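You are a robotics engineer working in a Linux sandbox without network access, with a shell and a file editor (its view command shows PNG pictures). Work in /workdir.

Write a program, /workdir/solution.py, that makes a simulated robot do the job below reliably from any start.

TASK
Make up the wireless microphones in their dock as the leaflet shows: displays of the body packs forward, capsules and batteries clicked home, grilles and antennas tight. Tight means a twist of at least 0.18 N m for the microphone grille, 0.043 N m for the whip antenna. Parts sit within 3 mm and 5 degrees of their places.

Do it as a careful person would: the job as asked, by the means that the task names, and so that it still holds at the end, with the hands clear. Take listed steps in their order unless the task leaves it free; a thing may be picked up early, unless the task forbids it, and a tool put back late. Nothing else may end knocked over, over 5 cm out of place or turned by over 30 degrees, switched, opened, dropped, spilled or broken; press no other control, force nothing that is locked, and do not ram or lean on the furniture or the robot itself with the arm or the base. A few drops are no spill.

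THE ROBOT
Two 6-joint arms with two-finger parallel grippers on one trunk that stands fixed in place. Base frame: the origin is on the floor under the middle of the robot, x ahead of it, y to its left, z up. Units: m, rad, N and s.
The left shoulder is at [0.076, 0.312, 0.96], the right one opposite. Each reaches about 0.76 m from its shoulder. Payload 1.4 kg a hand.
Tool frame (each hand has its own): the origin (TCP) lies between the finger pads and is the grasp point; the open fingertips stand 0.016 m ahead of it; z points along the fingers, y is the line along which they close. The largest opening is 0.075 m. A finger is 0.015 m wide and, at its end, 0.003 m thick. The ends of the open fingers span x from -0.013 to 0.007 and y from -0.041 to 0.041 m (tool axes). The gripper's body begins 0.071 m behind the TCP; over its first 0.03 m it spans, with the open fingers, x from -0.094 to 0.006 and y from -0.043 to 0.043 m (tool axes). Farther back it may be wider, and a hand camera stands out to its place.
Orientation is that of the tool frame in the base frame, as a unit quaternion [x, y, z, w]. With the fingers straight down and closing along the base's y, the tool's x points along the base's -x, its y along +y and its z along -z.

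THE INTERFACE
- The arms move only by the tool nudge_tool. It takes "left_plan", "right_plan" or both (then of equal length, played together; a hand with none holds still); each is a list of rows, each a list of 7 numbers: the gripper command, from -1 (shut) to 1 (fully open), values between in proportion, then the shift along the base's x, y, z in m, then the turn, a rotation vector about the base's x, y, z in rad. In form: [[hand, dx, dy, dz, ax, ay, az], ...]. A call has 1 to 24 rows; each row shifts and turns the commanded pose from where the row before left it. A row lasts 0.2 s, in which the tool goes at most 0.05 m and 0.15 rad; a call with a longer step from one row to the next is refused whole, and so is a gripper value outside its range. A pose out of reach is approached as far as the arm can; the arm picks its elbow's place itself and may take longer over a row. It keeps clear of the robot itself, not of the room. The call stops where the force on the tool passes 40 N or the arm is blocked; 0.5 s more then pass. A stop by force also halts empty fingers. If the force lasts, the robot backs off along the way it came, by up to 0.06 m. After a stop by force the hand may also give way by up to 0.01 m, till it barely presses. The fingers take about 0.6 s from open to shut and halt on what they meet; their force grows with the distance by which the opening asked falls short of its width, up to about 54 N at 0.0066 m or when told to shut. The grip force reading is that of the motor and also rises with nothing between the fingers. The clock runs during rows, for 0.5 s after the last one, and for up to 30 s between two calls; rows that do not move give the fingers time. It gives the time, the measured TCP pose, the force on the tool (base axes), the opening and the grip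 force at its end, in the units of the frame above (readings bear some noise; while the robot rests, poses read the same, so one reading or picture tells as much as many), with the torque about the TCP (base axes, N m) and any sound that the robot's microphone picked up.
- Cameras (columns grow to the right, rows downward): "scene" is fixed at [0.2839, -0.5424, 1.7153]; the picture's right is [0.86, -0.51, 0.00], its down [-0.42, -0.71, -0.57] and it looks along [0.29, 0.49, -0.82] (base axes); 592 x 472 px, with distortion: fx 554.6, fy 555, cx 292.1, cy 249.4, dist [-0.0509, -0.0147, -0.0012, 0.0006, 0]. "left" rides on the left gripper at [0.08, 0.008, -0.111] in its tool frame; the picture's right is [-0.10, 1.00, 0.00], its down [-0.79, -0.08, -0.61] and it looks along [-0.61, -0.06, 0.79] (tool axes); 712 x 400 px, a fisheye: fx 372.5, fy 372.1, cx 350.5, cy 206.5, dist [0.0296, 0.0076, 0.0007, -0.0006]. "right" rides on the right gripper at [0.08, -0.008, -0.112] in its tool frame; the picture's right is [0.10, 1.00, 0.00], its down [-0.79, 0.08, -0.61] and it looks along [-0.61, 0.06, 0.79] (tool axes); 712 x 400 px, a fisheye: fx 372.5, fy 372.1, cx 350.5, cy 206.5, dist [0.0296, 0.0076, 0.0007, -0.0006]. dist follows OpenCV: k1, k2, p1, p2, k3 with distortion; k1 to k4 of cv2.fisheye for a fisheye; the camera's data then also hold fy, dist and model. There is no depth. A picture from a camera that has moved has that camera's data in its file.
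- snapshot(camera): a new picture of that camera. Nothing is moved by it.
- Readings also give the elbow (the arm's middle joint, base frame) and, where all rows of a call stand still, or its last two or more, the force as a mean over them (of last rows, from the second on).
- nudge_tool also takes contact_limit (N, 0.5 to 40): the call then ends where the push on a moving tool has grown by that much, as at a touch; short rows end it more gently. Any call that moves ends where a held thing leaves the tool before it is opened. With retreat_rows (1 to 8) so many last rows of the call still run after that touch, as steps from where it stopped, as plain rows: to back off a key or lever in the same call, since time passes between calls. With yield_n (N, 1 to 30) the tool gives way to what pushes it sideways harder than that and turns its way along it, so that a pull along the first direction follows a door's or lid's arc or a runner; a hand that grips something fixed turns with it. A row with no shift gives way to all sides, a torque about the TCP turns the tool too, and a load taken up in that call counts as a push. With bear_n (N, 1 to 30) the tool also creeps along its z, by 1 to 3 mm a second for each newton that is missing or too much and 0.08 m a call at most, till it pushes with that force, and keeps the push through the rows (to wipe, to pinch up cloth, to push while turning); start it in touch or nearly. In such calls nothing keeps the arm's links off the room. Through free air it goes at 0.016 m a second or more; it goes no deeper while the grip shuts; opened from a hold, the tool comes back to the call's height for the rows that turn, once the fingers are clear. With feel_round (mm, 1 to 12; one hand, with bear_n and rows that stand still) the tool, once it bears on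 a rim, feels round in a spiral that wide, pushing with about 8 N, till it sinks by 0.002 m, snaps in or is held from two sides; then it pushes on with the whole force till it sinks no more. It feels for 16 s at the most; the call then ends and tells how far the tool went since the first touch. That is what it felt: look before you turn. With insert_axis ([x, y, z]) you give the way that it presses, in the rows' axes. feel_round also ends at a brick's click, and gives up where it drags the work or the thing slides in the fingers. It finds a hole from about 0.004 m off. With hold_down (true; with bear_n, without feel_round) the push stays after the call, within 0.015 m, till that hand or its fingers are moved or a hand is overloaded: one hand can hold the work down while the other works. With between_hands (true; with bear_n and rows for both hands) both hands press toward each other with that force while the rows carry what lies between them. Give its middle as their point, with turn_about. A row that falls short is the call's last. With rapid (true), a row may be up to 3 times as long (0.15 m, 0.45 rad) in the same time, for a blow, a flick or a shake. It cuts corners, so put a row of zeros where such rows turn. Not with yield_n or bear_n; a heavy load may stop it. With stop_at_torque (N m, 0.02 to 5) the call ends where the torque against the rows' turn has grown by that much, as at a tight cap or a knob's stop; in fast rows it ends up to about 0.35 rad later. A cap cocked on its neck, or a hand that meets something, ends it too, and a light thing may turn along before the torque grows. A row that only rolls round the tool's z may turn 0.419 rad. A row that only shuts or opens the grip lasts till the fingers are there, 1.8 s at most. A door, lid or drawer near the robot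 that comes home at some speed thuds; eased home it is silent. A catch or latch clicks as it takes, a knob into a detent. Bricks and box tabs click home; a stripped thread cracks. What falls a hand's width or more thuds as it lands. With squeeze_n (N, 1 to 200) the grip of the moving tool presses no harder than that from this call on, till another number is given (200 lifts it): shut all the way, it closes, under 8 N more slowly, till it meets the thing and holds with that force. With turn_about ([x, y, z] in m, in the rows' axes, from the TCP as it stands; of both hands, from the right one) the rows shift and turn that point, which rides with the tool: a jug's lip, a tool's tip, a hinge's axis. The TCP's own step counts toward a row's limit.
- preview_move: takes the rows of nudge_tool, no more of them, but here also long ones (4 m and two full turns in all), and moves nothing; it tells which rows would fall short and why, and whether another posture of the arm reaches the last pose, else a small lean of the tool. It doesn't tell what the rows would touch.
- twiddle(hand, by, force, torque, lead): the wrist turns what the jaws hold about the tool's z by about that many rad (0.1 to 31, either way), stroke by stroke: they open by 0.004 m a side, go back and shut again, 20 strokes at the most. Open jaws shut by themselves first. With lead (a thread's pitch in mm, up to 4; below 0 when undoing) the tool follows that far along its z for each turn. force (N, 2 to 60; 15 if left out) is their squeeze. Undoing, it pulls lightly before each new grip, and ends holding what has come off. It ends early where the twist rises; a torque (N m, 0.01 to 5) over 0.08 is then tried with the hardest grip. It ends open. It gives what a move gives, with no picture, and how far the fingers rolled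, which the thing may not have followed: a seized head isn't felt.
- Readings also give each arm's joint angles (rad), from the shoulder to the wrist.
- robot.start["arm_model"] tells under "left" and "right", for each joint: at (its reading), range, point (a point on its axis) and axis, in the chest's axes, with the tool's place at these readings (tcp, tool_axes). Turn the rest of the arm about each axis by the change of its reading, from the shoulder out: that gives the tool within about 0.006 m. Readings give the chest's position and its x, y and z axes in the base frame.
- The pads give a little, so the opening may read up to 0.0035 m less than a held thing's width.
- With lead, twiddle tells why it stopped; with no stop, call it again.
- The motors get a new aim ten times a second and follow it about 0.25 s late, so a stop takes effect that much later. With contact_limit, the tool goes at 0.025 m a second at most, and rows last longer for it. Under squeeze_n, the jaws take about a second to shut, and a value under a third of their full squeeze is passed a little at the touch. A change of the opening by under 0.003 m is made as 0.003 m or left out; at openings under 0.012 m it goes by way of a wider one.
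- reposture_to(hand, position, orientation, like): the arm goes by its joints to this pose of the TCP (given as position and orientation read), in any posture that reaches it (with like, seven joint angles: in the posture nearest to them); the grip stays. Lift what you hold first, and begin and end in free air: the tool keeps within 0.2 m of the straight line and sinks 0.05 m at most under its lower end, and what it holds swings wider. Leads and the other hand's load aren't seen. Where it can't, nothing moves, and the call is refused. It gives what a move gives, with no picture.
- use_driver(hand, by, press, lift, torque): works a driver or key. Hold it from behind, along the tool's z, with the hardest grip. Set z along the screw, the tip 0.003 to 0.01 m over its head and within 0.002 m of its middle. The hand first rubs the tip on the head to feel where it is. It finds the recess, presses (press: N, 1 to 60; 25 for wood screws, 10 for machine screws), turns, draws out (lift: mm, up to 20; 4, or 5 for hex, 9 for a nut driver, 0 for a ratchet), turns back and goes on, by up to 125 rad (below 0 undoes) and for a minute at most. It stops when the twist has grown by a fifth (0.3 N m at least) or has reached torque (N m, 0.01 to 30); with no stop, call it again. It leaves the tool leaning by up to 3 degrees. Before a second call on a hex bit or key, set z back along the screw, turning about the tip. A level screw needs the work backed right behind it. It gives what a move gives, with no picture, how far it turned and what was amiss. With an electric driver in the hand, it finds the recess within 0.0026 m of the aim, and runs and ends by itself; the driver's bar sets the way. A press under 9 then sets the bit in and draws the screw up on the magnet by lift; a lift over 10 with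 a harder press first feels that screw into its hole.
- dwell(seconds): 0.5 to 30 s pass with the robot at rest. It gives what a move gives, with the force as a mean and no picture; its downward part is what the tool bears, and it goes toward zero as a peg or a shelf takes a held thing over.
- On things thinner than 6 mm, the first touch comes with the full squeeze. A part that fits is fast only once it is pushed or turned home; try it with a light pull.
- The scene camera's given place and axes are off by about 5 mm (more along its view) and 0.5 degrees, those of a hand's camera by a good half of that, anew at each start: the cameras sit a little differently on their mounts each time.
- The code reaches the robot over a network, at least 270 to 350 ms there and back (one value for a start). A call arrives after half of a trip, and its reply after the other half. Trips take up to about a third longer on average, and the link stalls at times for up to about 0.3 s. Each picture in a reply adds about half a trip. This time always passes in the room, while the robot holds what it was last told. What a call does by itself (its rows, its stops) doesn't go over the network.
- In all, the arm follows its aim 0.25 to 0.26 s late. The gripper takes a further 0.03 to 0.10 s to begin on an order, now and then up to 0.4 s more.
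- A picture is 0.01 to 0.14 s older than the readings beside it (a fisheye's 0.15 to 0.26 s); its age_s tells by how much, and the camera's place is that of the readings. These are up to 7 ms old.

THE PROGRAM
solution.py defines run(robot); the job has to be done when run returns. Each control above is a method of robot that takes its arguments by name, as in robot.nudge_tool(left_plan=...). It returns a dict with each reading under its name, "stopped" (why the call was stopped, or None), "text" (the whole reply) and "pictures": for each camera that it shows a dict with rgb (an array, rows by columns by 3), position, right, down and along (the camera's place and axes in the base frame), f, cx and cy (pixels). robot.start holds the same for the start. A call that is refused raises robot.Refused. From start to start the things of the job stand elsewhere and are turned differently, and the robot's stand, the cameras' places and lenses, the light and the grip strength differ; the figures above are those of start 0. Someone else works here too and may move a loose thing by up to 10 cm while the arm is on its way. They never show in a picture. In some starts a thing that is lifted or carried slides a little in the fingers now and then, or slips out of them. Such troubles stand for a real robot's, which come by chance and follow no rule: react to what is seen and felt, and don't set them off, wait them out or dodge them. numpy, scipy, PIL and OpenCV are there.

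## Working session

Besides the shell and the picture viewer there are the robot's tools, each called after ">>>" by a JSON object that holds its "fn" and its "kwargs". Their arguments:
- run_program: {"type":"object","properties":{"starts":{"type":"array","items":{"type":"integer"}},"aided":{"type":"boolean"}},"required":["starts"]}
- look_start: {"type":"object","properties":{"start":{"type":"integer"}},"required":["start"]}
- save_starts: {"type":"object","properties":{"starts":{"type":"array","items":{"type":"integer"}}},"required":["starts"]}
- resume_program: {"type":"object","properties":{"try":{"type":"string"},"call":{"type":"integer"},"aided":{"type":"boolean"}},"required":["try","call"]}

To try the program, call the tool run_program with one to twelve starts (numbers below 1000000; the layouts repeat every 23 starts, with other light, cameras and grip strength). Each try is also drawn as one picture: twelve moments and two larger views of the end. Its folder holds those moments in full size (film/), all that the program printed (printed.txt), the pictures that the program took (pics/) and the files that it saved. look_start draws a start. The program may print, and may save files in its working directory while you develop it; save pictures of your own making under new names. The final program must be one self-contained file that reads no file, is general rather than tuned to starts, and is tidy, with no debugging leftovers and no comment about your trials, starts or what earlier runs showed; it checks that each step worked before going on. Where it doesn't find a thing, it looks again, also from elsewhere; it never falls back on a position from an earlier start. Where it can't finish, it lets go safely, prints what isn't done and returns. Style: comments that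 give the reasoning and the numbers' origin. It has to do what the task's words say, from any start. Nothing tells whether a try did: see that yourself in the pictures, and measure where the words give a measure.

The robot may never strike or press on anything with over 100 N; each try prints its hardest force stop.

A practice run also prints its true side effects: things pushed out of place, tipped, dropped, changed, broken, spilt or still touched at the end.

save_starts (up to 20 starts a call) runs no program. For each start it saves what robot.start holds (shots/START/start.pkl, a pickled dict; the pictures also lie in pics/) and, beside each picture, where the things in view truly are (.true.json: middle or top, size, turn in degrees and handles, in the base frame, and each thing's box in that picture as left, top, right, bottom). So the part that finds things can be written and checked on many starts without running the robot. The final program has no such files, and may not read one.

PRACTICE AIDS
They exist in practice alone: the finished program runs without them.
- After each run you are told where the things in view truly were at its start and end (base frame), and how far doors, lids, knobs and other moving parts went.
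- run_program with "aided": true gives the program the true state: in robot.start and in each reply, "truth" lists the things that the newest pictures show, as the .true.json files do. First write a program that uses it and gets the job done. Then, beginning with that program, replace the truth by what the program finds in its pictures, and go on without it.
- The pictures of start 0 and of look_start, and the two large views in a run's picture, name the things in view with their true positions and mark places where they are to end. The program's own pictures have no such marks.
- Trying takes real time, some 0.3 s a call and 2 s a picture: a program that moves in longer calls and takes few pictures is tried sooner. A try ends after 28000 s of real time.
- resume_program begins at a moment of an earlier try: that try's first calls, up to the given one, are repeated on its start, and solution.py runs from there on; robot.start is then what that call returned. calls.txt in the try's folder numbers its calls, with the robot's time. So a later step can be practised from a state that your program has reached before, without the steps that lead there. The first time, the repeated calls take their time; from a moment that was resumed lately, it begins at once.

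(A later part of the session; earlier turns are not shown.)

```bash
cd /workdir
python3 - <<'E'
s=open('src/b_shapes.py').read()
s=s.replace('''    """A convex solid. `trust` weighs its edges in a fit; a `flat` one is only a print on another."""

    def __init__(self, corners, colour, rounding=(0, 0), trust=1.0, flat=False):''','''    """A convex solid. `trust` weighs its edges in a fit; a `flat` one is only a print on another.

    Only on large pale things do the `creases` between two faces show well enough to be used.
    """

    def __init__(self, corners, colour, rounding=(0, 0), trust=1.0, flat=False, creases=False):''')
s=s.replace("self.colour, self.trust, self.flat = np.array(colour, float), trust, flat","self.colour, self.trust, self.flat, self.creases = np.array(colour, float), trust, flat, creases")
s=s.replace("(a & b & self.sharp & (not self.flat))","(a & b & self.sharp & self.creases)")
s=s.replace("(165, 170, 182)),","(165, 170, 182), creases=True),").replace("(225, 223, 220))]","(225, 223, 220), creases=True)]")
open('src/b_shapes.py','w').write(s)
s=open('src/c_vision.py').read()
s=s.replace('''        keep = ~hidden & ((contrast > 22) | unknown) & (seen[:2] == owner).any(0)
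''','''        # An edge within a body that has another close by is easily mistaken for that one.
        crowded = (seen[:2] == owner).all(0) & ~(np.linalg.norm(colour[2:] - colour[:2], axis=2) < 20).all(0)
        keep = ~hidden & ~crowded & ((contrast > 22) | unknown) & (seen[:2] == owner).any(0)
''')
open('src/c_vision.py','w').write(s)

s=open('src/e_world.py').read()
s+='''
    def viewpoints(self, arm, points, cost):
        """Postures from which the arm's camera sees all the points, the cheapest first.

        `cost` rates (azimuth of the camera from the points, its elevation, its distance).
        """
        azimuth, elevation, distance, aside, roll = (a.ravel() for a in np.meshgrid(
            np.arange(0, 360, 15) * DEG, np.array([5, 20, 35, 50, 65, 80]) * DEG, (0.16, 0.2, 0.25, 0.31, 0.4),
            np.array([-25, 0, 25]) * DEG, np.array([-80, -40, 0, 40, 80]) * DEG))
        # The fingers fill the picture's lower half, so the points are put 14 degrees above its middle.
        cameras = (shift(np.mean(points, 0)) @ leaning(azimuth + np.pi, np.pi / 2 - elevation) @ shift(0, 0, -distance)
                   @ rot_z(np.pi / 2 + roll) @ rot_y(aside) @ rot_x(-14 * DEG))
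        q = arm.joints(cameras @ inverse(arm.camera.local))
        total = cost(azimuth, elevation, distance) + strain(q) + 0.5 * np.abs(aside)
        order = np.argsort(total)[:min(np.isfinite(total).sum(), 600)]
        other = self.other(arm)
        centres, radii = other.balls(other.q)
        others = other.bodies() + [(t.shape, t.T) for t in self.things]
        for batch in (order[k:k + 30] for k in range(0, len(order), 30)):
            for k in batch[self.room(arm, q[batch], arm.width) > 0.02]:
                view = View(self.robot.start['pictures'][arm.side], cameras[k])
                pixels, away = view.project(points), np.linalg.norm(points - view.eye, axis=1)
                depth = render(view, others + arm.bodies(arm.tool(q[k])), pixels)[0]
                sight = view.eye + np.linspace(0, 1, 30)[:, None, None] * (points - view.eye)
                if (view.shows(pixels, 25).all() and (depth > away - 0.035).all()
                        and (np.linalg.norm(sight[:, :, None] - centres, axis=-1) > radii).all()):
                    yield q[k]
'''
open('src/e_world.py','w').write(s)
s=open('src/d_arm.py').read()
s=s.replace('''    def bodies(self):
        """The hand as the cameras see it."""
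        T = self.T
''','''    def bodies(self, T=None):
        """The hand as the cameras see it."""
        T = self.T if T is None else T
''')
open('src/d_arm.py','w').write(s)
s=open('src/c_vision.py').read()
s=s.replace('''        self.smooth = cv2.GaussianBlur(self.rgb.astype(np.float32), (0, 0), 0.7)

''','''
    @cached_property
    def smooth(self):
        return cv2.GaussianBlur(self.rgb.astype(np.float32), (0, 0), 0.7)

''')
open('src/c_vision.py','w').write(s)
s=open('src/a_geometry.py').read()
s=s.replace("import numpy as np\nimport cv2\n","from functools import cached_property\nfrom itertools import islice\n\nimport cv2\nimport numpy as np\n")
open('src/a_geometry.py','w').write(s)

s=open('src/g_skills.py').read()
a=s.index("    def line_up(")
s=s[:a]+'''    def go_and_view(self, arm, points, cost):
        """Bring an arm's camera to where it sees the points."""
        for q in islice(self.world.viewpoints(arm, np.array(points), cost), 4):
            route = self.world.route(arm, q, arm.width)
            if route:
                arm.follow(route)
                return True
        return False

    def call_witness(self, arm, points):
        """A camera judges distance poorly, so the free hand's looks on from the side."""
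        sight = points[0] - arm.camera.T[:3, 3]
        heading = np.arctan2(sight[1], sight[0])
        other = self.world.other(arm)
        return [other] * self.go_and_view(other, points, lambda azimuth, elevation, distance: (
            10 * distance + 3 * np.cos(azimuth - heading) ** 2 + 2 * np.abs(elevation - 20 * DEG)))

    def line_up(self, arm, seat, entry, across, eyes):
        """Bring the held thing's foot just over the mouth of its seat, `entry` above the seat itself."""
        thing = arm.load
        for _ in range(5):
            arm.settle(self.tool_for(arm, seat() @ shift(0, 0, entry + 0.004)), across, 2 * MM, thing.local[:3, 3])
            for eye in eyes:
                self.world.look(eye)
            miss = gap(thing.T, seat() @ shift(0, 0, entry + 0.004))
            print('   line up', miss * 1e3, tr(self.world, thing))
            if np.hypot(*miss[:2]) < 1.3 * across and np.abs(miss[3:]).max() < 1.5 * DEG:
                break

    def enter(self, arm, seat, entry, across):
        """Set the held thing into the mouth of its seat."""
        thing = arm.load
        self.travel(arm, arm.joints(self.tool_for(arm, seat() @ shift(0, 0, entry + 0.02))))
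        self.see(arm, thing)
        eyes = self.call_witness(arm, place(seat(), [(0, 0, entry), (0, 0, entry + 0.008)])) + [arm]
        if len(eyes) > 1:
            self.world.look(eyes[0])
        arm.follow(arm.line(self.tool_for(arm, seat() @ shift(0, 0, entry + 0.004))), speed=0.3)
        self.line_up(arm, seat, entry, across, eyes)
        return eyes
'''
open('src/g_skills.py','w').write(s)
s=open('dev/x4.py').read()
s=s.replace("H.line_up(arm, seat, 0.036, 1 * MM)","H.enter(arm, seat, 0.036, 1 * MM)").replace("H.line_up(arm, seat, entry * MM, 0.5 * MM)","eyes = H.enter(arm, seat, entry * MM, 0.5 * MM)")
s=s.replace("(8, 12, 16, 19)","(6, 10, 13, 15, 17, 18)").replace("(8, 0, -3)","(16, 8, 0)").replace("30, (0,))","30, (4, 1))")
open('dev/x4.py','w').write(s)
E
dev/build.sh dev/x4.py; cat > /tmp/t.py <<'E'
import sys,time; sys.path[:0]=['dev']
from offline import *
globals().update(load())
r=Fake(17); w=World(r); things_from_truth(w,r.truth)
t=time.time(); P=np.array([[.609,.104,.91]])
for q in islice(w.viewpoints(w.arms[1],P,lambda a,e,d:10*d+3*np.cos(a+.34)**2+2*abs(e-.35)),3):
    T=w.arms[1].tool(q)@w.arms[1].camera.local; v=View(r.start['pictures']['right'],T); print(q/DEG,T[:3,3]*1e3,v.project(P),time.time()-t)
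E
python3 /tmp/t.py
```

```text
[ 38.2  44.4  90.6 -22.9  10.6 -87.5] [570.1 -41.2 964.7] [[350.5 115.4]] 0.0243837833404541
[ 43.8  47.3  85.2 -20.3  -8.5 -79.6] [533.8 -26.2 964.7] [[350.5 115.4]] 0.025907278060913086
[ 35.8  52.7  53.2  22.5  16.3 -55.8] [570.1 -41.2 964.7] [[350.4 115.4]] 0.02711939811706543
```

>>> {"fn": "run_program", "kwargs": {"starts": [17], "aided": true}}

```text
start 17: the program ran to its end; ended at 252 s after 171 calls; force stops 0; side effects: radio grille0 is still touched; picture: runs/016_start17/film.png
truly, at the start (base frame, m): charging dock middle [0.605, -0.018, 0.765], turned -88.0 degrees; microphone handle middle [0.477, 0.207, 0.758], turned -93.0 degrees; red channel ring middle [0.472, -0.031, 0.748], turned -81.0 degrees; microphone handle middle [0.658, 0.235, 0.758], turned -102.0 degrees; blue channel ring middle [0.409, 0.045, 0.748], turned 44.0 degrees; black body pack middle [0.696, -0.288, 0.786], turned -70.0 degrees; beige body pack middle [0.439, -0.49, 0.786], turned 59.0 degrees; microphone capsule middle [0.484, 0.026, 0.752], turned 101.0 degrees; microphone grille middle [0.455, -0.103, 0.77], turned -102.0 degrees; microphone capsule middle [0.458, 0.137, 0.752], turned 41.0 degrees; microphone grille middle [0.598, -0.286, 0.77], turned -166.0 degrees; whip antenna middle [0.489, -0.281, 0.788], turned -90.0 degrees; slim battery middle [0.422, -0.199, 0.749], turned -32.0 degrees; whip antenna middle [0.488, -0.321, 0.788], turned -90.0 degrees; slim battery middle [0.69, -0.389, 0.749], turned 143.0 degrees; parts holder middle [0.488, -0.343, 0.75], turned -90.0 degrees
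truly, at the end (base frame, m): charging dock middle [0.605, -0.018, 0.765], turned -88.0 degrees; microphone handle middle [0.61, 0.104, 0.834], turned -65.0 degrees; red channel ring middle [0.61, 0.104, 0.893], turned -56.0 degrees; microphone handle middle [0.658, 0.235, 0.758], turned -102.0 degrees; blue channel ring middle [0.409, 0.045, 0.748], turned 44.0 degrees; black body pack middle [0.696, -0.288, 0.786], turned -70.0 degrees; beige body pack middle [0.439, -0.49, 0.786], turned 59.0 degrees; microphone capsule middle [0.484, 0.026, 0.752], turned 101.0 degrees; microphone grille middle [0.61, 0.103, 0.93], turned -116.0 degrees; microphone grille middle [0.598, -0.286, 0.77], turned -166.0 degrees; whip antenna middle [0.489, -0.281, 0.788], turned -90.0 degrees; slim battery middle [0.422, -0.199, 0.749], turned -32.0 degrees; whip antenna middle [0.488, -0.321, 0.788], turned -90.0 degrees; slim battery middle [0.69, -0.389, 0.749], turned 143.0 degrees; leaflet middle [0.895, 0.056, 0.875], turned -79.0 degrees; parts holder middle [0.488, -0.343, 0.75], turned -90.0 degrees
0)
   aim 0 at [-0.8  0.2 -1.4  2.1  0.6  2.4] F [0.1 0.2 6.8] w 19.2 capsul(608 104 922 y143 t3)
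   aim 0 at [-1.5  0.9 -4.6  1.6 10.6  2.3] F [-0.6  0.   9.1] w 19.2 capsul(608 105 922 y142 t3)
   aim 0 at [-3.2  1.6 -6.2  6.6 25.4  0.2] F [ 1.  -0.9  9.5] w 19.2 capsul(607 105 922 y142 t3)
   aim 0 at [-2.   1.2 -7.5  9.7 25.9  0.3] F [-1.1  0.  14. ] w 19.2 capsul(608 105 922 y142 t3)
   aim 0 at [-3.5  1.  -9.9 10.5 36.4  0.5] F [ 0.9 -0.2 13.7] w 19.2 capsul(608 105 922 y142 t3)
   [129] heard: snap
   aim 0 at [ -4.9   1.9 -11.9  14.2  42.7  -0.9] F [ 1.4 -0.9 14.2] w 19.2 capsul(607 105 921 y142 t1)
   look 42 [133] left 0.0s poor:finger 19/0.52
true capsule c=[0.61, 0.104, 0.921] z=[0.908, 0.934] yaw 143.0 tilt 0; est-true [-2.6  1.1  0.5]
  leg left tilt 55 g 15 cost 0.4 1.2 to [607.5 105.  899.6]
   look 43 [137] left 0.1s poor:capsule 80/0.56, finger 20/0.59
   look 44 [139] left 0.1s 
   shut: width 47.3 (want 47.0) miss [ 0.5 -0.1 -0.6 -0.   0.1 -6.3]
   look 45 [144] left 0.1s 
   in hand [ 0.1 -0.1 -0.7  3.5  8.7 -4.3] width 47.3
   look 46 [146] left 0.1s 
   look 47 [148] right 0.1s 
   look 48 [152] right 0.1s 
   look 49 [153] left 0.1s poor:handle 12/0.49
   line up [ 0.4 -1.3 -0.8  5.2 -3.2 -4.7] grille(610 103 967 y-116 t1)
   look 50 [158] right 0.1s 
   look 51 [159] left 0.1s poor:handle 12/0.55
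   line up [-2.  -0.1 -3.5  4.2  6.4 -1.9] grille(607 104 965 y-116 t0)
   look 52 [163] right 0.1s 
   look 53 [164] left 0.1s poor:handle 12/0.42, finger 8/0.46
   line up [ 0.4 -0.3 -0.7  0.3 -5.8 -2. ] grille(609 104 967 y-116 t1)
true grille c=[0.609, 0.104, 0.967] z=[0.939, 0.996] yaw -116.0 tilt 1; est-true [-0.4  0.1  0.2]
CHECKPOINT 164
   aim 25 at [  1.4  -0.5  29.6  -4.6 -10.3  -0.3] F [-0.6 -0.5  1.2] w 47.3 grille(610 104 958 y-116 t1) handle(610 104 834 y-65 t0)
   aim 15 at [-0.   0.5 14.9 -1.2  0.8  2.3] F [0.9 0.  0.5] w 47.3 grille(610 105 943 y-115 t1) handle(610 104 834 y-65 t0)
   aim 10 at [ 0.3 -0.2 11.4 -0.6 -0.2  4.6] F [ 0.2 -0.1  0.9] w 47.3 grille(610 105 939 y-115 t1) handle(610 104 834 y-65 t0)
   aim 5 at [ 0.1 -0.7  6.1  1.8  0.  -3.1] F [-1.6  0.7  0.8] w 47.3 grille(610 104 934 y-116 t1) handle(610 104 834 y-65 t0)
   aim 0 at [-0.2 -0.9  2.5 -0.5 -0.3 -1.7] F [0.2 0.8 0.6] w 47.3 grille(610 104 931 y-116 t1) handle(610 104 834 y-65 t0)
   aim -5 at [ 0.1 -1.2  1.6 -7.9  1.5 -0.3] F [ 1.6 -0.1  2.9] w 47.3 grille(610 103 930 y-116 t0) handle(610 104 834 y-65 t0)
   look 54 [171] left 0.1s 
CHECKPOINT 171
```

```bash
cd /workdir && grep -v "^   look" runs/016_start17/printed.txt | head -34 | cut -c1-170; cat >> dev/dbg.py <<'E'
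import builtins
_OUT = []
def print(*a, **k):
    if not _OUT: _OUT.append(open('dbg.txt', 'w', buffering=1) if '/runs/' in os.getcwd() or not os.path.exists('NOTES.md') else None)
    builtins.print(*a, file=_OUT[0])
E
cat > dev/x5.py <<'E'
def run(robot):
    global H
    robot = Spy(robot); w, arm, thing, handle, spin = restore(robot, '016', 171); H = Hands(w)
    np.set_printoptions(precision=1)
    C = shift(thing.T[:3, 3]); T0 = H.tool_for(arm, pose(rot_z(np.arctan2(thing.T[1,0], thing.T[0,0]))[:3,:3], thing.T[:3, 3]))
    at = lambda a, dz=0: C @ shift(0, 0, dz) @ rot_z(a * DEG) @ inverse(C) @ T0
    H.park(w.other(arm))
    A = np.arange(-90, 91, 10); q = arm.joints(np.array([at(a) for a in A])); print(strain(q), w.room(arm, q, 0.06) * 1e3)
    def arc(a, b, dz=0, **k):
        n = int(abs(b - a) / 6) + 1
        said = arm.follow(arm.joints(np.array([at(x, dz) for x in np.linspace(a, b, n + 1)[1:]])), free=False, **k)
        print('  to', b, 'miss', gap(arm.T, at(b)) * 1e3, 'F', arm.force, 'T', arm.torque * 100, tr(w, thing, handle), said)
    now = 0
    for k in range(14):
        arc(now, -35, -0.003, speed=0.6); arm.open_to(0.057); print('  open', tr(w, thing, handle))
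        arc(-35, 35); arm.shut(30); print('  shut', tr(w, thing, handle)); now = 35
E
dev/build.sh dev/x5.py
```

```text
  leg left tilt 90 g 125 cost 1.0 1.7 to [608.9 104.6 751.9]
   shut: width 33.3 (want 33.0) miss [-1.7  0.9 -3.5  2.1  8.   3.5]
   in hand [ -1.1  -0.   -3.7   0.8 -47.   -3.9] width 33.3
   line up [ 0.8  0.7 -0.5  6.8 -0.8 -0.2] handle(611 104 874 y-68 t1)
   aim 20 at [  4.1  -0.5  31.9 -14.  -31.8  11.3] F [0.  1.  1.5] w 33.3 handle(610 105 867 y-67 t1)
   aim 0 at [  6.    0.2  10.3 -14.  -33.   12.9] F [-1.   1.4 -0.1] w 33.3 handle(611 106 845 y-67 t2)
   aim -4 at [  2.9  -0.3  -0.3  -9.2 -17.5   6.6] F [ 1.2 -0.1 -2.1] w 33.3 handle(610 105 834 y-68 t1)
true handle c=[0.609, 0.105, 0.834] z=[0.752, 0.915] yaw -66.0 tilt 0; est-true [-0.9 -0.4 -0.6]
  leg left tilt 50 g 66 cost 1.1 1.1 to [608.1 104.7 886.9]
   shut: width 35.3 (want 35.0) miss [-1.1  0.2 -0.8  2.1 -5.4 -3.1]
   in hand [-1.1  0.  -0.1  7.5 44.7 -8.6] width 35.3
   line up [ -1.    1.7   0.3   4.4 -17.2  -0.5] red ri(608 106 918 y-57 t2)
   line up [ 1.  -0.3 -0.4  2.  24.5 -1.1] red ri(610 104 917 y-57 t1)
   line up [  0.6   0.8   1.1  -2.8 -18.5   3.5] red ri(609 105 919 y-57 t3)
   line up [  0.9   0.    1.    0.1 -11.2   5.8] red ri(609 104 918 y-57 t2)
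   line up [-0.  -0.8 -1.1  0.4  6.3  4.5] red ri(608 103 917 y-57 t1)
true red ring c=[0.608, 0.103, 0.917] z=[0.91, 0.923] yaw -57.0 tilt 1; est-true [-0.9  1.1 -0.5]
CHECKPOINT 83
   aim 16 at [-0.6 -0.4 15.9 -3.2 -1.1 -1.5] F [-2.6  1.1  0. ] w 35.3 red ri(608 104 910 y-57 t2) handle(608 104 834 y-66 t0)
   aim 8 at [ 0.6  0.2  9.4 -0.6 -1.7 -0.9] F [-0.7 -0.1  1.4] w 35.3 red ri(609 104 903 y-57 t2) handle(609 105 834 y-66 t0)
   aim 0 at [ 0.5  0.3  0.5  0.6 -0.4  1. ] F [-0.4 -0.5  1.3] w 35.3 red ri(609 105 894 y-57 t2) handle(609 105 834 y-66 t0)
true red ring c=[0.609, 0.105, 0.893] z=[0.887, 0.899] yaw -57.0 tilt 0; est-true [-1.6  0.1  0.8]
  leg left tilt 80 g 72 cost 0.5 1.0 to [607.2 105.  908.1]
   shut: width 19.6 (want 20.0) miss [-2.8 -0.3 -2.8  0.6  6.5  1.6]
   in hand [-1.3  0.1 -3.9 -0.  43.1  1.1] width 19.6
   line up [-0.7 -0.  -1.1  5.3  1.3 -5.6] capsul(607 105 932 y142 t3)
   line up [ 0.2  0.5  1.5  1.1  0.5 -3.3] capsul(608 105 934 y142 t3)
true capsule c=[0.608, 0.105, 0.934] z=[0.921, 0.948] yaw 142.0 tilt 3; est-true [-0.7  0.2  0.7]
CHECKPOINT 121
   aim 4 at [  0.2   0.3   6.5  -3.6 -10.2  -1.2] F [-0.1  0.3  0.7] w 19.2 capsul(608 105 928 y142 t4) handle(609 105 834 y-66 t0)
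   aim 1 at [ 0.3 -1.   2.3 -3.  -8.8 -0.7] F [0.6 0.6 2.1] w 19.2 capsul(608 103 923 y142 t3) handle(609 104 834 y-66 t0)
   aim 0 at [-0.8  0.2 -1.4  2.1  0.6  2.4] F [0.1 0.2 6.8] w 19.2 capsul(608 104 922 y143 t3)
   aim 0 at [-1.5  0.9 -4.6  1.6 10.6  2.3] F [-0.6  0.   9.1] w 19.2 capsul(608 105 922 y142 t3)
   aim 0 at [-3.2  1.6 -6.2  6.6 25.4  0.2] F [ 1.  -0.9  9.5] w 19.2 capsul(607 105 922 y142 t3)
```

>>> {"fn": "resume_program", "kwargs": {"try": "016_start17", "call": 171, "aided": true}}

```text
start 17: the program crashed; ended at 312 s after 15 calls; force stops 0; side effects: none; picture: runs/017_start17/film.png
truly, at the start (base frame, m): charging dock middle [0.605, -0.018, 0.765], turned -88.0 degrees; microphone handle middle [0.477, 0.207, 0.758], turned -93.0 degrees; red channel ring middle [0.472, -0.031, 0.748], turned -81.0 degrees; microphone handle middle [0.658, 0.235, 0.758], turned -102.0 degrees; blue channel ring middle [0.409, 0.045, 0.748], turned 44.0 degrees; black body pack middle [0.696, -0.288, 0.786], turned -70.0 degrees; beige body pack middle [0.439, -0.49, 0.786], turned 59.0 degrees; microphone capsule middle [0.484, 0.026, 0.752], turned 101.0 degrees; microphone grille middle [0.455, -0.103, 0.77], turned -102.0 degrees; microphone capsule middle [0.458, 0.137, 0.752], turned 41.0 degrees; microphone grille middle [0.598, -0.286, 0.77], turned -166.0 degrees; whip antenna middle [0.489, -0.281, 0.788], turned -90.0 degrees; slim battery middle [0.422, -0.199, 0.749], turned -32.0 degrees; whip antenna middle [0.488, -0.321, 0.788], turned -90.0 degrees; slim battery middle [0.69, -0.389, 0.749], turned 143.0 degrees; parts holder middle [0.488, -0.343, 0.75], turned -90.0 degrees
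truly, at the end (base frame, m): charging dock middle [0.605, -0.018, 0.765], turned -88.0 degrees; microphone handle middle [0.609, 0.104, 0.834], turned -86.0 degrees; red channel ring middle [0.609, 0.104, 0.893], turned -77.0 degrees; microphone handle middle [0.658, 0.235, 0.758], turned -102.0 degrees; blue channel ring middle [0.409, 0.045, 0.748], turned 44.0 degrees; black body pack middle [0.696, -0.288, 0.786], turned -70.0 degrees; beige body pack middle [0.439, -0.49, 0.786], turned 59.0 degrees; microphone capsule middle [0.484, 0.026, 0.752], turned 101.0 degrees; microphone grille middle [0.609, 0.104, 0.93], turned 159.0 degrees; microphone grille middle [0.598, -0.286, 0.77], turned -166.0 degrees; whip antenna middle [0.489, -0.281, 0.788], turned -90.0 degrees; slim battery middle [0.422, -0.199, 0.749], turned -32.0 degrees; whip antenna middle [0.488, -0.321, 0.788], turned -90.0 degrees; slim battery middle [0.69, -0.389, 0.749], turned 143.0 degrees; leaflet middle [0.895, 0.056, 0.875], turned -79.0 degrees; parts holder middle [0.488, -0.343, 0.75], turned -90.0 degrees
Traceback (most recent call last):
  File "solution.py", line 1431, in run
    arc(now, -35, -0.003, speed=0.6); arm.open_to(0.057); print('  open', tr(w, thing, handle))
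    ~~~^^^^^^^^^^^^^^^^^^^^^^^^^^^^^
  File "solution.py", line 1427, in arc
    said = arm.follow(arm.joints(np.array([at(x, dz) for x in np.linspace(a, b, n + 1)[1:]])), free=False, **k)
  File "solution.py", line 790, in follow
    said = self.play_rows(self.rows(path, speed, push) + [[self.grip] + [0.0] * 6] * rest)
  File "solution.py", line 785, in play_rows
    raise Stopped(reply['stopped'])
<run_path>.Stopped: stopped in row 24 (left hand): the arm was blocked; the commanded pose is now the measured one
```

```bash
cd /workdir && cat runs/017*/dbg.txt | cut -c1-190
```

```text
[inf inf inf inf inf inf inf 0.6 0.3 0.2 0.1 0.1 0.  0.  0.  0.1 0.1 0.2 0.3] [-29.7 -19.8  30.   30.   30.   30.   30.   19.1  19.3  19.6  19.5  19.3  19.   18.8  18.6  18.5  18.3  18.2  18
  to -35 miss [ -23.7    3.4    3.2  -24.1 -101.7   -1.9] F [ 2.5 -1.6  3.2] T [14. 12. 11.] grille(587 107 934 y-151 t7) handle(599 105 838 y-72 t7) 
  open grille(592 107 933 y-152 t6) handle(601 105 837 y-72 t6)
  to 35 miss [  2.2   0.2   5.4  -3.1 -14.5  -6.4] F [ 4.4 -1.2  0.4] T [ 3.  6. -4.] grille(610 104 930 y-145 t0) handle(610 104 834 y-71 t0) 
  shut grille(610 104 930 y-145 t0) handle(610 104 834 y-71 t0)
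  to -35 miss [ -23.7   -0.5    6.4  -45.8 -109.2  -10.9] F [ 1.9 -1.7  3.2] T [2. 8. 2.] grille(588 106 932 y145 t7) handle(600 105 837 y-86 t7) 
  open grille(597 106 930 y144 t4) handle(604 105 834 y-88 t4)
  to 35 miss [ 26.   -6.2  13.   97.8 286.3 -62.3] F [-1.7  1.1 -2.1] T [ 0.  3. -5.] grille(608 104 930 y154 t0) handle(608 104 834 y-88 t0) 
  shut grille(609 112 930 y158 t3) handle(609 108 834 y-86 t3)
   [186] stops so far: 1 | stopped in row 24 (left hand): the arm was blocked; the commanded pose is now the measured one
```

```bash
cd /workdir && sed -i 's/arc(now, -35, -0.003/arc(now, -12, -0.003/; s/arc(-35, 35); arm.shut(30)/arc(-12, 60); arm.shut(30)/; s/now = 35/now = 60/; s/range(14)/range(16)/' dev/x5.py && sed -i "s/; print('  open', tr(w, thing, handle))//" dev/x5.py && dev/build.sh dev/x5.py
```

```text
(no output)
```

>>> {"fn": "resume_program", "kwargs": {"try": "016_start17", "call": 171, "aided": true}}

```text
start 17: the program ran to its end; ended at 485 s after 80 calls; force stops 0; side effects: radio grille0 is still touched; picture: runs/018_start17/film.png
truly, at the start (base frame, m): charging dock middle [0.605, -0.018, 0.765], turned -88.0 degrees; microphone handle middle [0.477, 0.207, 0.758], turned -93.0 degrees; red channel ring middle [0.472, -0.031, 0.748], turned -81.0 degrees; microphone handle middle [0.658, 0.235, 0.758], turned -102.0 degrees; blue channel ring middle [0.409, 0.045, 0.748], turned 44.0 degrees; black body pack middle [0.696, -0.288, 0.786], turned -70.0 degrees; beige body pack middle [0.439, -0.49, 0.786], turned 59.0 degrees; microphone capsule middle [0.484, 0.026, 0.752], turned 101.0 degrees; microphone grille middle [0.455, -0.103, 0.77], turned -102.0 degrees; microphone capsule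 middle [0.458, 0.137, 0.752], turned 41.0 degrees; microphone grille middle [0.598, -0.286, 0.77], turned -166.0 degrees; whip antenna middle [0.489, -0.281, 0.788], turned -90.0 degrees; slim battery middle [0.422, -0.199, 0.749], turned -32.0 degrees; whip antenna middle [0.488, -0.321, 0.788], turned -90.0 degrees; slim battery middle [0.69, -0.389, 0.749], turned 143.0 degrees; parts holder middle [0.488, -0.343, 0.75], turned -90.0 degrees
truly, at the end (base frame, m): charging dock middle [0.605, -0.018, 0.765], turned -88.0 degrees; microphone handle middle [0.61, 0.105, 0.834], turned -165.0 degrees; red channel ring middle [0.61, 0.105, 0.893], turned -155.0 degrees; microphone handle middle [0.658, 0.235, 0.758], turned -102.0 degrees; blue channel ring middle [0.409, 0.045, 0.748], turned 44.0 degrees; black body pack middle [0.696, -0.288, 0.786], turned -70.0 degrees; beige body pack middle [0.439, -0.49, 0.786], turned 59.0 degrees; microphone capsule middle [0.484, 0.026, 0.752], turned 101.0 degrees; microphone grille middle [0.61, 0.105, 0.927], turned -126.0 degrees; microphone grille middle [0.598, -0.286, 0.77], turned -166.0 degrees; whip antenna middle [0.489, -0.281, 0.788], turned -90.0 degrees; slim battery middle [0.422, -0.199, 0.749], turned -32.0 degrees; whip antenna middle [0.488, -0.321, 0.788], turned -90.0 degrees; slim battery middle [0.69, -0.389, 0.749], turned 143.0 degrees; leaflet middle [0.895, 0.056, 0.875], turned -79.0 degrees; parts holder middle [0.488, -0.343, 0.75], turned -90.0 degrees
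```

```bash
cd /workdir && grep -v "to 60" runs/018*/dbg.txt | cut -c1-190
```

```text
[inf inf inf inf inf inf inf 0.6 0.3 0.2 0.1 0.1 0.  0.  0.  0.1 0.1 0.2 0.3] [-29.7 -19.8  30.   30.   30.   30.   30.   19.1  19.3  19.6  19.5  19.3  19.   18.8  18.6  18.5  18.3  18.2  18
  to -12 miss [-0.5 -0.2  0.   1.3  0.8  1.2] F [-10.9  -0.2  -1.8] T [-9. -1.  4.] grille(610 103 930 y-128 t1) handle(610 104 834 y-66 t1) 
  shut grille(610 105 930 y-127 t0) handle(610 105 834 y-66 t0)
  to -12 miss [ 0.3 -2.4  2.6 -6.5 -5.9  1.3] F [-7.4  0.  -0.1] T [1. 4. 8.] grille(610 103 930 y161 t1) handle(610 104 834 y-73 t0) 
  shut grille(610 105 930 y161 t0) handle(610 105 834 y-74 t0)
  to -12 miss [-0.5 -1.8  2.3 -9.9 -4.4  5. ] F [-7.1 -0.5 -0.9] T [2. 2. 8.] grille(609 102 930 y89 t1) handle(610 104 834 y-80 t1) 
  shut grille(610 104 930 y89 t0) handle(610 104 834 y-80 t0)
  to -12 miss [  0.1  -2.1   3.4 -10.   -7.4   5.1] F [-8.1  0.2 -0.2] T [-1.  1.  7.] grille(610 102 930 y18 t1) handle(610 104 834 y-88 t1) 
  shut grille(611 104 929 y18 t0) handle(610 104 834 y-88 t0)
  to -12 miss [-0.  -2.2  2.5 -7.3 -2.8 -2.4] F [-7.6  0.1 -0.2] T [ 1. -3.  7.] grille(610 100 929 y-55 t1) handle(610 103 834 y-92 t1) 
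  shut grille(610 104 929 y-55 t0) handle(610 104 834 y-92 t0)
  to -12 miss [-1.2 -1.1  2.  -9.8 -5.8  2.7] F [-7.4  0.3 -0.5] T [4. 7. 2.] grille(608 103 929 y-127 t1) handle(609 104 834 y-96 t1) 
  shut grille(610 103 929 y-127 t0) handle(610 104 834 y-95 t0)
  to -12 miss [ -1.   -1.7   0.8 -11.   -4.3   1.4] F [-10.5   0.1  -0.4] T [-2.  0. 10.] grille(608 102 929 y161 t1) handle(609 104 834 y-103 t1) 
  shut grille(610 104 929 y161 t0) handle(610 104 834 y-104 t0)
  to -12 miss [ -0.1  -1.3   2.5 -13.1  -5.8   4.3] F [ 5.1 -0.4  2.8] T [ 9. 20.  9.] grille(609 103 929 y89 t1) handle(610 104 834 y-112 t1) 
  shut grille(610 104 929 y89 t0) handle(610 104 834 y-112 t0)
  to -12 miss [-0.9 -1.6  1.  -7.  -2.2  2.6] F [-0.4  0.   0. ] T [2. 2. 0.] grille(610 103 929 y18 t0) handle(610 104 834 y-122 t0) 
  shut grille(610 104 928 y18 t0) handle(610 104 834 y-122 t0)
  to -12 miss [ -0.7  -1.6   2.4 -10.6  -7.1  -3.3] F [-7.1  0.1 -0.7] T [-1.  5. 10.] grille(609 101 928 y-54 t1) handle(610 103 834 y-126 t1) 
  shut grille(610 104 928 y-55 t0) handle(610 104 834 y-127 t0)
  to -12 miss [-1.1 -1.3  0.8 -7.7 -4.1  6.2] F [-10.4   1.    0.6] T [6. 5. 8.] grille(608 102 928 y-126 t1) handle(609 103 834 y-132 t1) 
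  shut grille(610 104 928 y-127 t0) handle(610 104 834 y-132 t0)
  to -12 miss [ 0.  -1.   1.9 -9.5 -8.4  4.2] F [-9.6 -0.3 -0.8] T [ 5.  5. 12.] grille(610 102 928 y162 t1) handle(610 103 834 y-138 t1) 
  shut grille(610 105 928 y161 t0) handle(610 105 834 y-139 t0)
  to -12 miss [ -0.8  -1.4   0.7  -7.4 -11.2   5.7] F [-6.7  0.1 -0.5] T [2. 1. 5.] grille(609 102 928 y90 t1) handle(610 103 834 y-150 t1) 
  shut grille(611 104 928 y90 t0) handle(610 104 834 y-149 t0)
  to -12 miss [-1.2 -1.1  0.3 -4.8 -9.2  9.8] F [-6.6  0.5  0.8] T [3. 2. 8.] grille(609 102 928 y19 t1) handle(610 103 834 y-153 t1) 
  shut grille(610 104 928 y18 t0) handle(610 104 834 y-153 t0)
  to -12 miss [ -0.6  -1.1  -0.3 -11.   -5.8   5.6] F [-9.7  0.1 -0.2] T [ 2. -2.  8.] grille(609 102 928 y-53 t1) handle(610 104 834 y-157 t1) 
  shut grille(610 104 927 y-54 t0) handle(610 104 834 y-157 t0)
  to -12 miss [-1.4 -1.8  0.2 -9.3 -6.3  5.9] F [-6.8  0.5  0.7] T [0. 4. 9.] grille(609 101 927 y-125 t1) handle(609 103 834 y-164 t1) 
  shut grille(610 105 927 y-126 t0) handle(610 105 834 y-165 t0)
```

```bash
cd /workdir && sed -i 's/range(16)/range(26)/' dev/x5.py && dev/build.sh dev/x5.py
```

```text
(no output)
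```

>>> {"fn": "resume_program", "kwargs": {"try": "016_start17", "call": 171, "aided": true}}

```text
start 17: the program ran to its end; ended at 629 s after 130 calls; force stops 0; side effects: radio grille0 is still touched; picture: runs/019_start17/film.png
truly, at the start (base frame, m): charging dock middle [0.605, -0.018, 0.765], turned -88.0 degrees; microphone handle middle [0.477, 0.207, 0.758], turned -93.0 degrees; red channel ring middle [0.472, -0.031, 0.748], turned -81.0 degrees; microphone handle middle [0.658, 0.235, 0.758], turned -102.0 degrees; blue channel ring middle [0.409, 0.045, 0.748], turned 44.0 degrees; black body pack middle [0.696, -0.288, 0.786], turned -70.0 degrees; beige body pack middle [0.439, -0.49, 0.786], turned 59.0 degrees; microphone capsule middle [0.484, 0.026, 0.752], turned 101.0 degrees; microphone grille middle [0.455, -0.103, 0.77], turned -102.0 degrees; microphone capsule middle [0.458, 0.137, 0.752], turned 41.0 degrees; microphone grille middle [0.598, -0.286, 0.77], turned -166.0 degrees; whip antenna middle [0.489, -0.281, 0.788], turned -90.0 degrees; slim battery middle [0.422, -0.199, 0.749], turned -32.0 degrees; whip antenna middle [0.488, -0.321, 0.788], turned -90.0 degrees; slim battery middle [0.69, -0.389, 0.749], turned 143.0 degrees; parts holder middle [0.488, -0.343, 0.75], turned -90.0 degrees
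truly, at the end (base frame, m): charging dock middle [0.605, -0.018, 0.765], turned -88.0 degrees; microphone handle middle [0.61, 0.105, 0.834], turned -78.0 degrees; red channel ring middle [0.61, 0.106, 0.893], turned -69.0 degrees; microphone handle middle [0.658, 0.235, 0.758], turned -102.0 degrees; blue channel ring middle [0.409, 0.045, 0.748], turned 44.0 degrees; black body pack middle [0.696, -0.288, 0.786], turned -70.0 degrees; beige body pack middle [0.439, -0.49, 0.786], turned 59.0 degrees; microphone capsule middle [0.484, 0.026, 0.752], turned 101.0 degrees; microphone grille middle [0.61, 0.106, 0.927], turned -120.0 degrees; microphone grille middle [0.598, -0.286, 0.77], turned -166.0 degrees; whip antenna middle [0.489, -0.281, 0.788], turned -90.0 degrees; slim battery middle [0.422, -0.199, 0.749], turned -32.0 degrees; whip antenna middle [0.488, -0.321, 0.788], turned -90.0 degrees; slim battery middle [0.69, -0.389, 0.749], turned 143.0 degrees; leaflet middle [0.895, 0.056, 0.875], turned -79.0 degrees; parts holder middle [0.488, -0.343, 0.75], turned -90.0 degrees
```

```bash
cd /workdir && grep -v "to 60" runs/019*/dbg.txt | grep -v shut | tail -12| cut -c1-190
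```

```text
  to -12 miss [  0.4  -1.    0.  -12.9  -4.4   0.2] F [-8.4  0.2 -0.2] T [ 0.  0. 11.] grille(610 103 928 y-49 t0) handle(610 104 834 y-164 t0) 
  to -12 miss [ -0.6  -0.9  -0.5  -8.9 -10.4   5.1] F [-8.4  0.4  0.5] T [-2.  1.  8.] grille(609 102 927 y-120 t1) handle(610 103 834 y-175 t1) 
  to -12 miss [ -0.7  -1.2  -0.2 -11.   -9.7   9.2] F [-6.2  0.6 -0.4] T [4. 4. 5.] grille(609 103 927 y168 t1) handle(610 104 834 y178 t1) 
  to -12 miss [ -0.8  -1.3   0.1 -11.1 -10.    9.4] F [-6.7  0.   0.2] T [2. 0. 9.] grille(609 102 927 y96 t1) handle(609 103 834 y136 t1) 
  to -12 miss [ -1.   -1.   -0.1 -15.2  -5.3   9. ] F [-9.9 -0.1  0.1] T [ 4.  1. 11.] grille(609 102 927 y24 t1) handle(610 103 834 y65 t1) 
  to -12 miss [  0.2  -1.2  -0.2 -16.   -3.6   0.7] F [-9.9  0.2 -0.5] T [ 0.  1. 11.] grille(610 102 927 y-48 t1) handle(610 104 834 y-7 t1) 
  to -12 miss [ -0.7  -0.5  -0.5 -18.   -5.    3.3] F [-7.5  0.2  0.2] T [3. 6. 5.] grille(609 103 927 y-120 t1) handle(610 104 834 y-79 t1) 
  to -12 miss [ -1.3   0.1  -1.4 -12.5  -9.4   2.9] F [-5.7  0.2 -0.1] T [-4.  2.  5.] grille(609 103 927 y168 t1) handle(610 104 834 y-151 t1) 
  to -12 miss [ -0.3  -0.1  -0.6 -12.3  -9.1   2.7] F [-5.4 -0.2 -0.1] T [ 3. -3.  8.] grille(610 103 927 y96 t1) handle(610 104 834 y138 t1) 
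  to -12 miss [ -1.3  -0.7  -0.5 -20.   -5.8   5.2] F [-4.7  0.1 -0.5] T [5. 1. 5.] grille(609 103 927 y24 t1) handle(610 104 834 y66 t1) 
  to -12 miss [ -0.3  -0.   -0.9 -11.7 -10.9   8.9] F [-3.2  0.2  1. ] T [10.  7.  9.] grille(610 103 927 y-48 t1) handle(610 104 834 y-6 t1) 
  to -12 miss [ -0.2  -0.4  -0.8 -16.8  -7.4   8.2] F [-1.6 -0.3 -0.3] T [3. 3. 7.] grille(610 102 927 y-119 t1) handle(610 104 834 y-78 t1) 
```

```bash
cd /workdir
cat > /tmp/t.py <<'E'
import sys,time; sys.path[:0]=['dev']
from offline import *
globals().update(load())
for n in range(23):
    r=Fake(n); d=[t for t in r.truth if t['name']=='charging dock']
    if not d: print(n,'no dock'); continue
    T=true_pose(d[0]); out=[]
    for x,y in SOCKETS+POCKETS:
        p=place(T,(x*MM,y*MM,0)); out.append('%.2f/%.2f'%tuple(np.linalg.norm(p[:2]-BASE[s][:2]) for s in BASE))
    print(n,d[0]['centre'][:2],d[0]['yaw'],*out)
E
python3 /tmp/t.py
```

```text
0 [0.701, 0.007] -65.0 0.62/0.73 0.68/0.72 0.73/0.72 0.80/0.73
1 [0.558, -0.013] 110.0 0.68/0.56 0.62/0.56 0.56/0.57 0.50/0.60
2 [0.59, 0.06] -90.0 0.55/0.72 0.57/0.67 0.60/0.63 0.64/0.59
3 [0.642, 0.121] 86.0 0.64/0.64 0.61/0.68 0.59/0.73 0.59/0.79
4 [0.561, 0.292] 9.0 0.38/0.69 0.45/0.75 0.53/0.80 0.61/0.87
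5 [0.577, -0.155] -88.0 0.62/0.59 0.66/0.56 0.72/0.54 0.78/0.53
6 [0.583, 0.03] -74.0 0.52/0.67 0.56/0.64 0.62/0.62 0.68/0.60
7 [0.627, -0.04] 87.0 0.72/0.57 0.68/0.60 0.64/0.63 0.61/0.68
8 [0.69, -0.066] 95.0 0.80/0.64 0.75/0.65 0.71/0.67 0.66/0.70
9 [0.594, 0.019] -78.0 0.54/0.68 0.58/0.65 0.63/0.62 0.69/0.60
10 [0.621, -0.055] -78.0 0.59/0.66 0.64/0.63 0.69/0.61 0.75/0.61
11 [0.607, -0.054] -98.0 0.62/0.68 0.64/0.63 0.67/0.59 0.71/0.56
12 [0.63, -0.16] 98.0 0.82/0.58 0.76/0.58 0.71/0.58 0.65/0.60
13 [0.607, -0.019] 102.0 0.72/0.59 0.66/0.60 0.61/0.62 0.56/0.65
14 [0.56, 0.016] 62.0 0.58/0.48 0.57/0.55 0.57/0.61 0.57/0.69
15 [0.436, -0.158] -146.0 0.62/0.52 0.61/0.45 0.60/0.37 0.60/0.30
16 [0.661, 0.022] 80.0 0.70/0.61 0.67/0.65 0.65/0.69 0.63/0.75
17 [0.605, -0.018] -88.0 0.58/0.68 0.61/0.64 0.65/0.61 0.70/0.58
18 [0.541, 0.038] -83.0 0.49/0.66 0.53/0.62 0.57/0.58 0.63/0.55
19 [0.609, 0.036] -107.0 0.61/0.74 0.61/0.68 0.62/0.63 0.64/0.57
20 [0.581, 0.122] -58.0 0.47/0.70 0.52/0.69 0.58/0.68 0.65/0.67
21 [0.505, 0.052] -86.0 0.46/0.65 0.49/0.60 0.53/0.56 0.58/0.52
22 [0.539, -0.056] 72.0 0.64/0.45 0.61/0.50 0.58/0.55 0.56/0.62
```

```bash
cd /workdir && python3 - <<'E'
s=open('src/d_arm.py').read()
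s=s.replace('''    def bodies(self, T=None):
        """The hand as the cameras see it."""
        T = self.T if T is None else T
        return [(PALM, T)] + [(shape, T @ shift(0, sign * self.width / 2, 0)) for shape, sign in zip(FINGERS, (-1, 1))]''','''    def bodies(self, q=None, width=None):
        """The hand as the cameras see it."""
        T, width = self.tool(self.q if q is None else q), self.width if width is None else width
        return [(PALM, T)] + [(shape, T @ shift(0, sign * width / 2, 0)) for shape, sign in zip(FINGERS, (-1, 1))]''')
open('src/d_arm.py','w').write(s)
s=open('src/e_world.py').read()
s=s.replace("arm.bodies(arm.tool(q[k]))","arm.bodies(q[k])")
s=s.replace("def room(self, arm, q, opening, load=None, instead=None, low=False):","def room(self, arm, q, opening, load=None, instead=None, low=False, partner=None):")
s=s.replace('''        poses that they will have by then, or to None. With `low`''','''        poses that they will have by then, or to None; `partner` is the other arm's posture and opening by
        then. With `low`''')
s=s.replace('''        bodies += self.other(arm).bodies() + [(TRUNK, np.eye(4))]
''','''        other = self.other(arm)
        partner = partner or (other.q, other.width)
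        bodies += other.bodies(*partner) + [(TRUNK, np.eye(4))]
''')
s=s.replace('''        other = self.other(arm)
        theirs, their_radii = other.balls(other.q)
''','''        theirs, their_radii = other.balls(partner[0])
''')
s=s.replace("apart.min((1, 2)) - 0.015)","apart.min((1, 2)) - 0.005)")
open('src/e_world.py','w').write(s)
s=open('src/f_plan.py').read()
s+='''

# Screwing. Straight down, the hands reach hardly any seat, so a hand takes the part from the side and
# swings round it, stroke by stroke.
SWING_STEP = 5 * DEG
SWING_GAP = 12 * MM
TURNING = {GRILLE: Grasps(((0,), 47, ((31, 0),), (DEEP, SHALLOW))), ANTENNA: Grasps(((0,), 12.8, ((22, 0),), (DEEP, SHALLOW)))}
HOLDING = Grasps(((0,), 33, ((75, 0), (95, 0), (115, 0)), ((0, 3, 0.0), SHALLOW)))


class Swings:
    """The headings from which an arm can grip an upright part, for each grasp of a set."""

    def __init__(self, world, arm, T, grasps, instead=None):
        self.world, self.arm, self.grasps, self.instead = world, arm, grasps, instead
        self.headings = np.arange(0, 2 * np.pi - 1e-6, SWING_STEP)
        tools = T @ rot_z(self.headings)[:, None] @ grasps.T
        self.q = arm.joints(np.array([tools, tools @ shift(0, 0, -BACK_OFF)]))
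        self.cost = np.where((tools[..., 2, 2] < 0.2) & (tools[..., 2, 0] < 0.1), strain(self.q) + grasps.cost, NO)
        self.cost = self.cleared(self.cost, None)

    def cleared(self, cost, partner):
        cost = cost.copy()
        where = np.nonzero(np.isfinite(cost))
        for part in (tuple(w[k:k + 200] for w in where) for k in range(0, len(where[0]), 200)):
            room = self.world.room(self.arm, self.q[part], self.grasps.width[0] + SWING_GAP, instead=self.instead, partner=partner)
            cost[part] += np.where(room > 2.5 * MM, 2 * np.exp(-np.abs(room) / (5 * MM)), NO)
        return cost

    def widest(self, partner=None):
        """The best (cost, grasp, first heading, last heading, heading to come and go by). Wide swings need few strokes."""
        at, away = self.cleared(self.cost, partner) if partner else self.cost
        best, worst, entry = (NO,), at, away
        for steps in range(1, 21):
            worst, entry = np.maximum(worst, np.roll(at, -steps, 0)), np.minimum(entry, np.roll(away, -steps, 0))
            total = worst + 0.3 * entry + 30 / steps
            k, g = np.unravel_index(total.argmin(), total.shape)
            if steps >= 3 and total[k, g] < best[0]:
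                door = np.roll(away[:, g], -k)[:steps + 1].argmin()
                best = (total[k, g], g, *((k + np.array([0, steps, door])) * SWING_STEP))
        return best


def plan_pair(world, handle, grille, T):
    """Who holds the handle, and how, while the other hand turns the grille, with the handle at pose T."""
    best = (NO,)
    moved_along = {t: T @ t.local for t in world.things if t.parent is handle}
    for holder in world.arms:
        holds = Swings(world, holder, T, HOLDING, {handle: T, **moved_along})
        cost = holds.cost.max(0)
        if not np.isfinite(cost).any():
            continue
        swings = Swings(world, world.other(holder), T @ grille.local, TURNING[GRILLE], {handle: T, **moved_along})
        for k in range(0, len(cost), 2):
            # Of the grasps from one heading, a flat and low one leaves most room above it.
            g = (cost[k] + 20 * place(HOLDING.T, (-0.09, 0, -0.07))[:, 0, 2]).argmin()
            if np.isfinite(cost[k, g]):
                swing = swings.widest((holds.q[0, k, g], HOLDING.width[g]))
                if swing[0] + cost[k, g] < best[0]:
                    best = (swing[0] + cost[k, g], holder, rot_z(k * SWING_STEP) @ HOLDING.T[g], swing)
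    return best
'''
open('src/f_plan.py','w').write(s)
E
cat > dev/t7.py <<'E'
import sys,time; sys.path[:0]=['dev']
from offline import *
globals().update(load())
for n in map(int,sys.argv[1:]):
    r=Fake(n); w=World(r); things_from_truth(w,r.truth); dock=w.all(DOCK)[0]
    w.things=[t for t in w.things if t.shape not in (HANDLE,RED_RING,BLUE_RING,CAPSULE,GRILLE)]
    def add(shape,parent,local):
        t=Thing(w,shape,np.eye(4),RESTING); t.rest_on(parent,local,RESTING); w.things.append(t); return t
    hs=[add(HANDLE,dock,shift(x*MM,y*MM,.01)) for x,y in SOCKETS]
    for h in hs: add(RED_RING,h,shift(0,0,.135)); add(CAPSULE,h,shift(0,0,.1555))
    out=[]
    for h in hs:
        g=add(GRILLE,h,shift(0,0,.149)); t=time.time(); b=plan_pair(w,h,g,h.T)
        out.append('none %.1fs'%(time.time()-t) if len(b)==1 else 'cost %.1f hold %s z%.0f tilt %.0f swing %.0f tilt %.0f %.1fs'%(b[0],b[1].side,b[2][2,3]*1e3,np.arccos(-b[2][2,2])/DEG,(b[3][3]-b[3][2])/DEG,TILTS[b[3][1]%len(TILTS)]/DEG,time.time()-t))
    print(n,' | '.join(out))
E
python3 dev/t7.py $(seq 0 22)
```

```text
0 cost 4.6 hold right z76 tilt 80 swing 80 tilt 60 1.7s | none 1.0s
1 cost 5.8 hold left z76 tilt 75 swing 60 tilt 30 1.7s | cost 8.7 hold right z76 tilt 75 swing 30 tilt 80 2.7s
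2 cost 4.6 hold right z96 tilt 90 swing 95 tilt 40 1.4s | cost 5.2 hold right z76 tilt 80 swing 90 tilt 40 2.2s
3 cost 6.0 hold right z76 tilt 75 swing 55 tilt 70 2.5s | cost 5.5 hold right z96 tilt 90 swing 70 tilt 60 1.6s
4 cost 4.0 hold right z76 tilt 75 swing 90 tilt 20 3.8s | cost 4.6 hold right z96 tilt 90 swing 100 tilt 30 1.3s
5 cost 8.6 hold left z76 tilt 70 swing 30 tilt 60 2.8s | cost 6.7 hold left z76 tilt 75 swing 40 tilt 30 1.7s
6 cost 4.1 hold right z76 tilt 80 swing 100 tilt 30 2.0s | cost 6.8 hold right z76 tilt 75 swing 40 tilt 30 2.3s
7 cost 7.9 hold left z76 tilt 75 swing 35 tilt 30 1.7s | cost 8.0 hold left z76 tilt 75 swing 30 tilt 40 2.2s
8 none 0.4s | cost 11.0 hold left z76 tilt 75 swing 20 tilt 50 1.1s
9 cost 4.6 hold right z76 tilt 80 swing 90 tilt 30 2.1s | cost 5.5 hold right z76 tilt 80 swing 80 tilt 40 2.3s
10 cost 5.6 hold right z96 tilt 90 swing 75 tilt 45 1.9s | cost 9.4 hold left z76 tilt 75 swing 25 tilt 45 1.8s
11 cost 5.6 hold right z96 tilt 90 swing 65 tilt 50 1.2s | cost 10.8 hold left z76 tilt 75 swing 20 tilt 50 1.9s
12 none 0.5s | cost 5.5 hold left z78 tilt 80 swing 85 tilt 40 1.3s
13 cost 7.2 hold right z76 tilt 80 swing 40 tilt 70 1.5s | cost 7.0 hold right z96 tilt 90 swing 65 tilt 60 2.6s
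14 cost 4.6 hold left z76 tilt 75 swing 100 tilt 20 4.0s | cost 6.1 hold left z76 tilt 75 swing 50 tilt 30 1.8s
15 cost 6.1 hold left z76 tilt 75 swing 45 tilt 30 1.9s | cost 4.7 hold left z76 tilt 75 swing 100 tilt 20 4.0s
16 cost 8.1 hold left z76 tilt 75 swing 30 tilt 40 2.0s | none 1.6s
17 cost 7.9 hold right z76 tilt 75 swing 30 tilt 40 2.0s | cost 10.0 hold right z96 tilt 90 swing 35 tilt 40 2.1s
18 cost 4.6 hold right z76 tilt 75 swing 80 tilt 30 2.3s | cost 5.0 hold right z76 tilt 75 swing 70 tilt 30 2.9s
19 cost 6.2 hold right z96 tilt 90 swing 55 tilt 50 0.8s | cost 7.1 hold right z96 tilt 90 swing 50 tilt 45 1.9s
20 cost 4.0 hold right z76 tilt 80 swing 100 tilt 30 2.1s | cost 5.9 hold right z76 tilt 75 swing 45 tilt 30 1.9s
21 cost 4.8 hold right z96 tilt 90 swing 100 tilt 40 2.4s | cost 4.3 hold right z76 tilt 80 swing 100 tilt 30 3.2s
22 cost 4.4 hold left z76 tilt 75 swing 100 tilt 20 3.2s | cost 4.8 hold left z76 tilt 75 swing 75 tilt 30 2.7s
```

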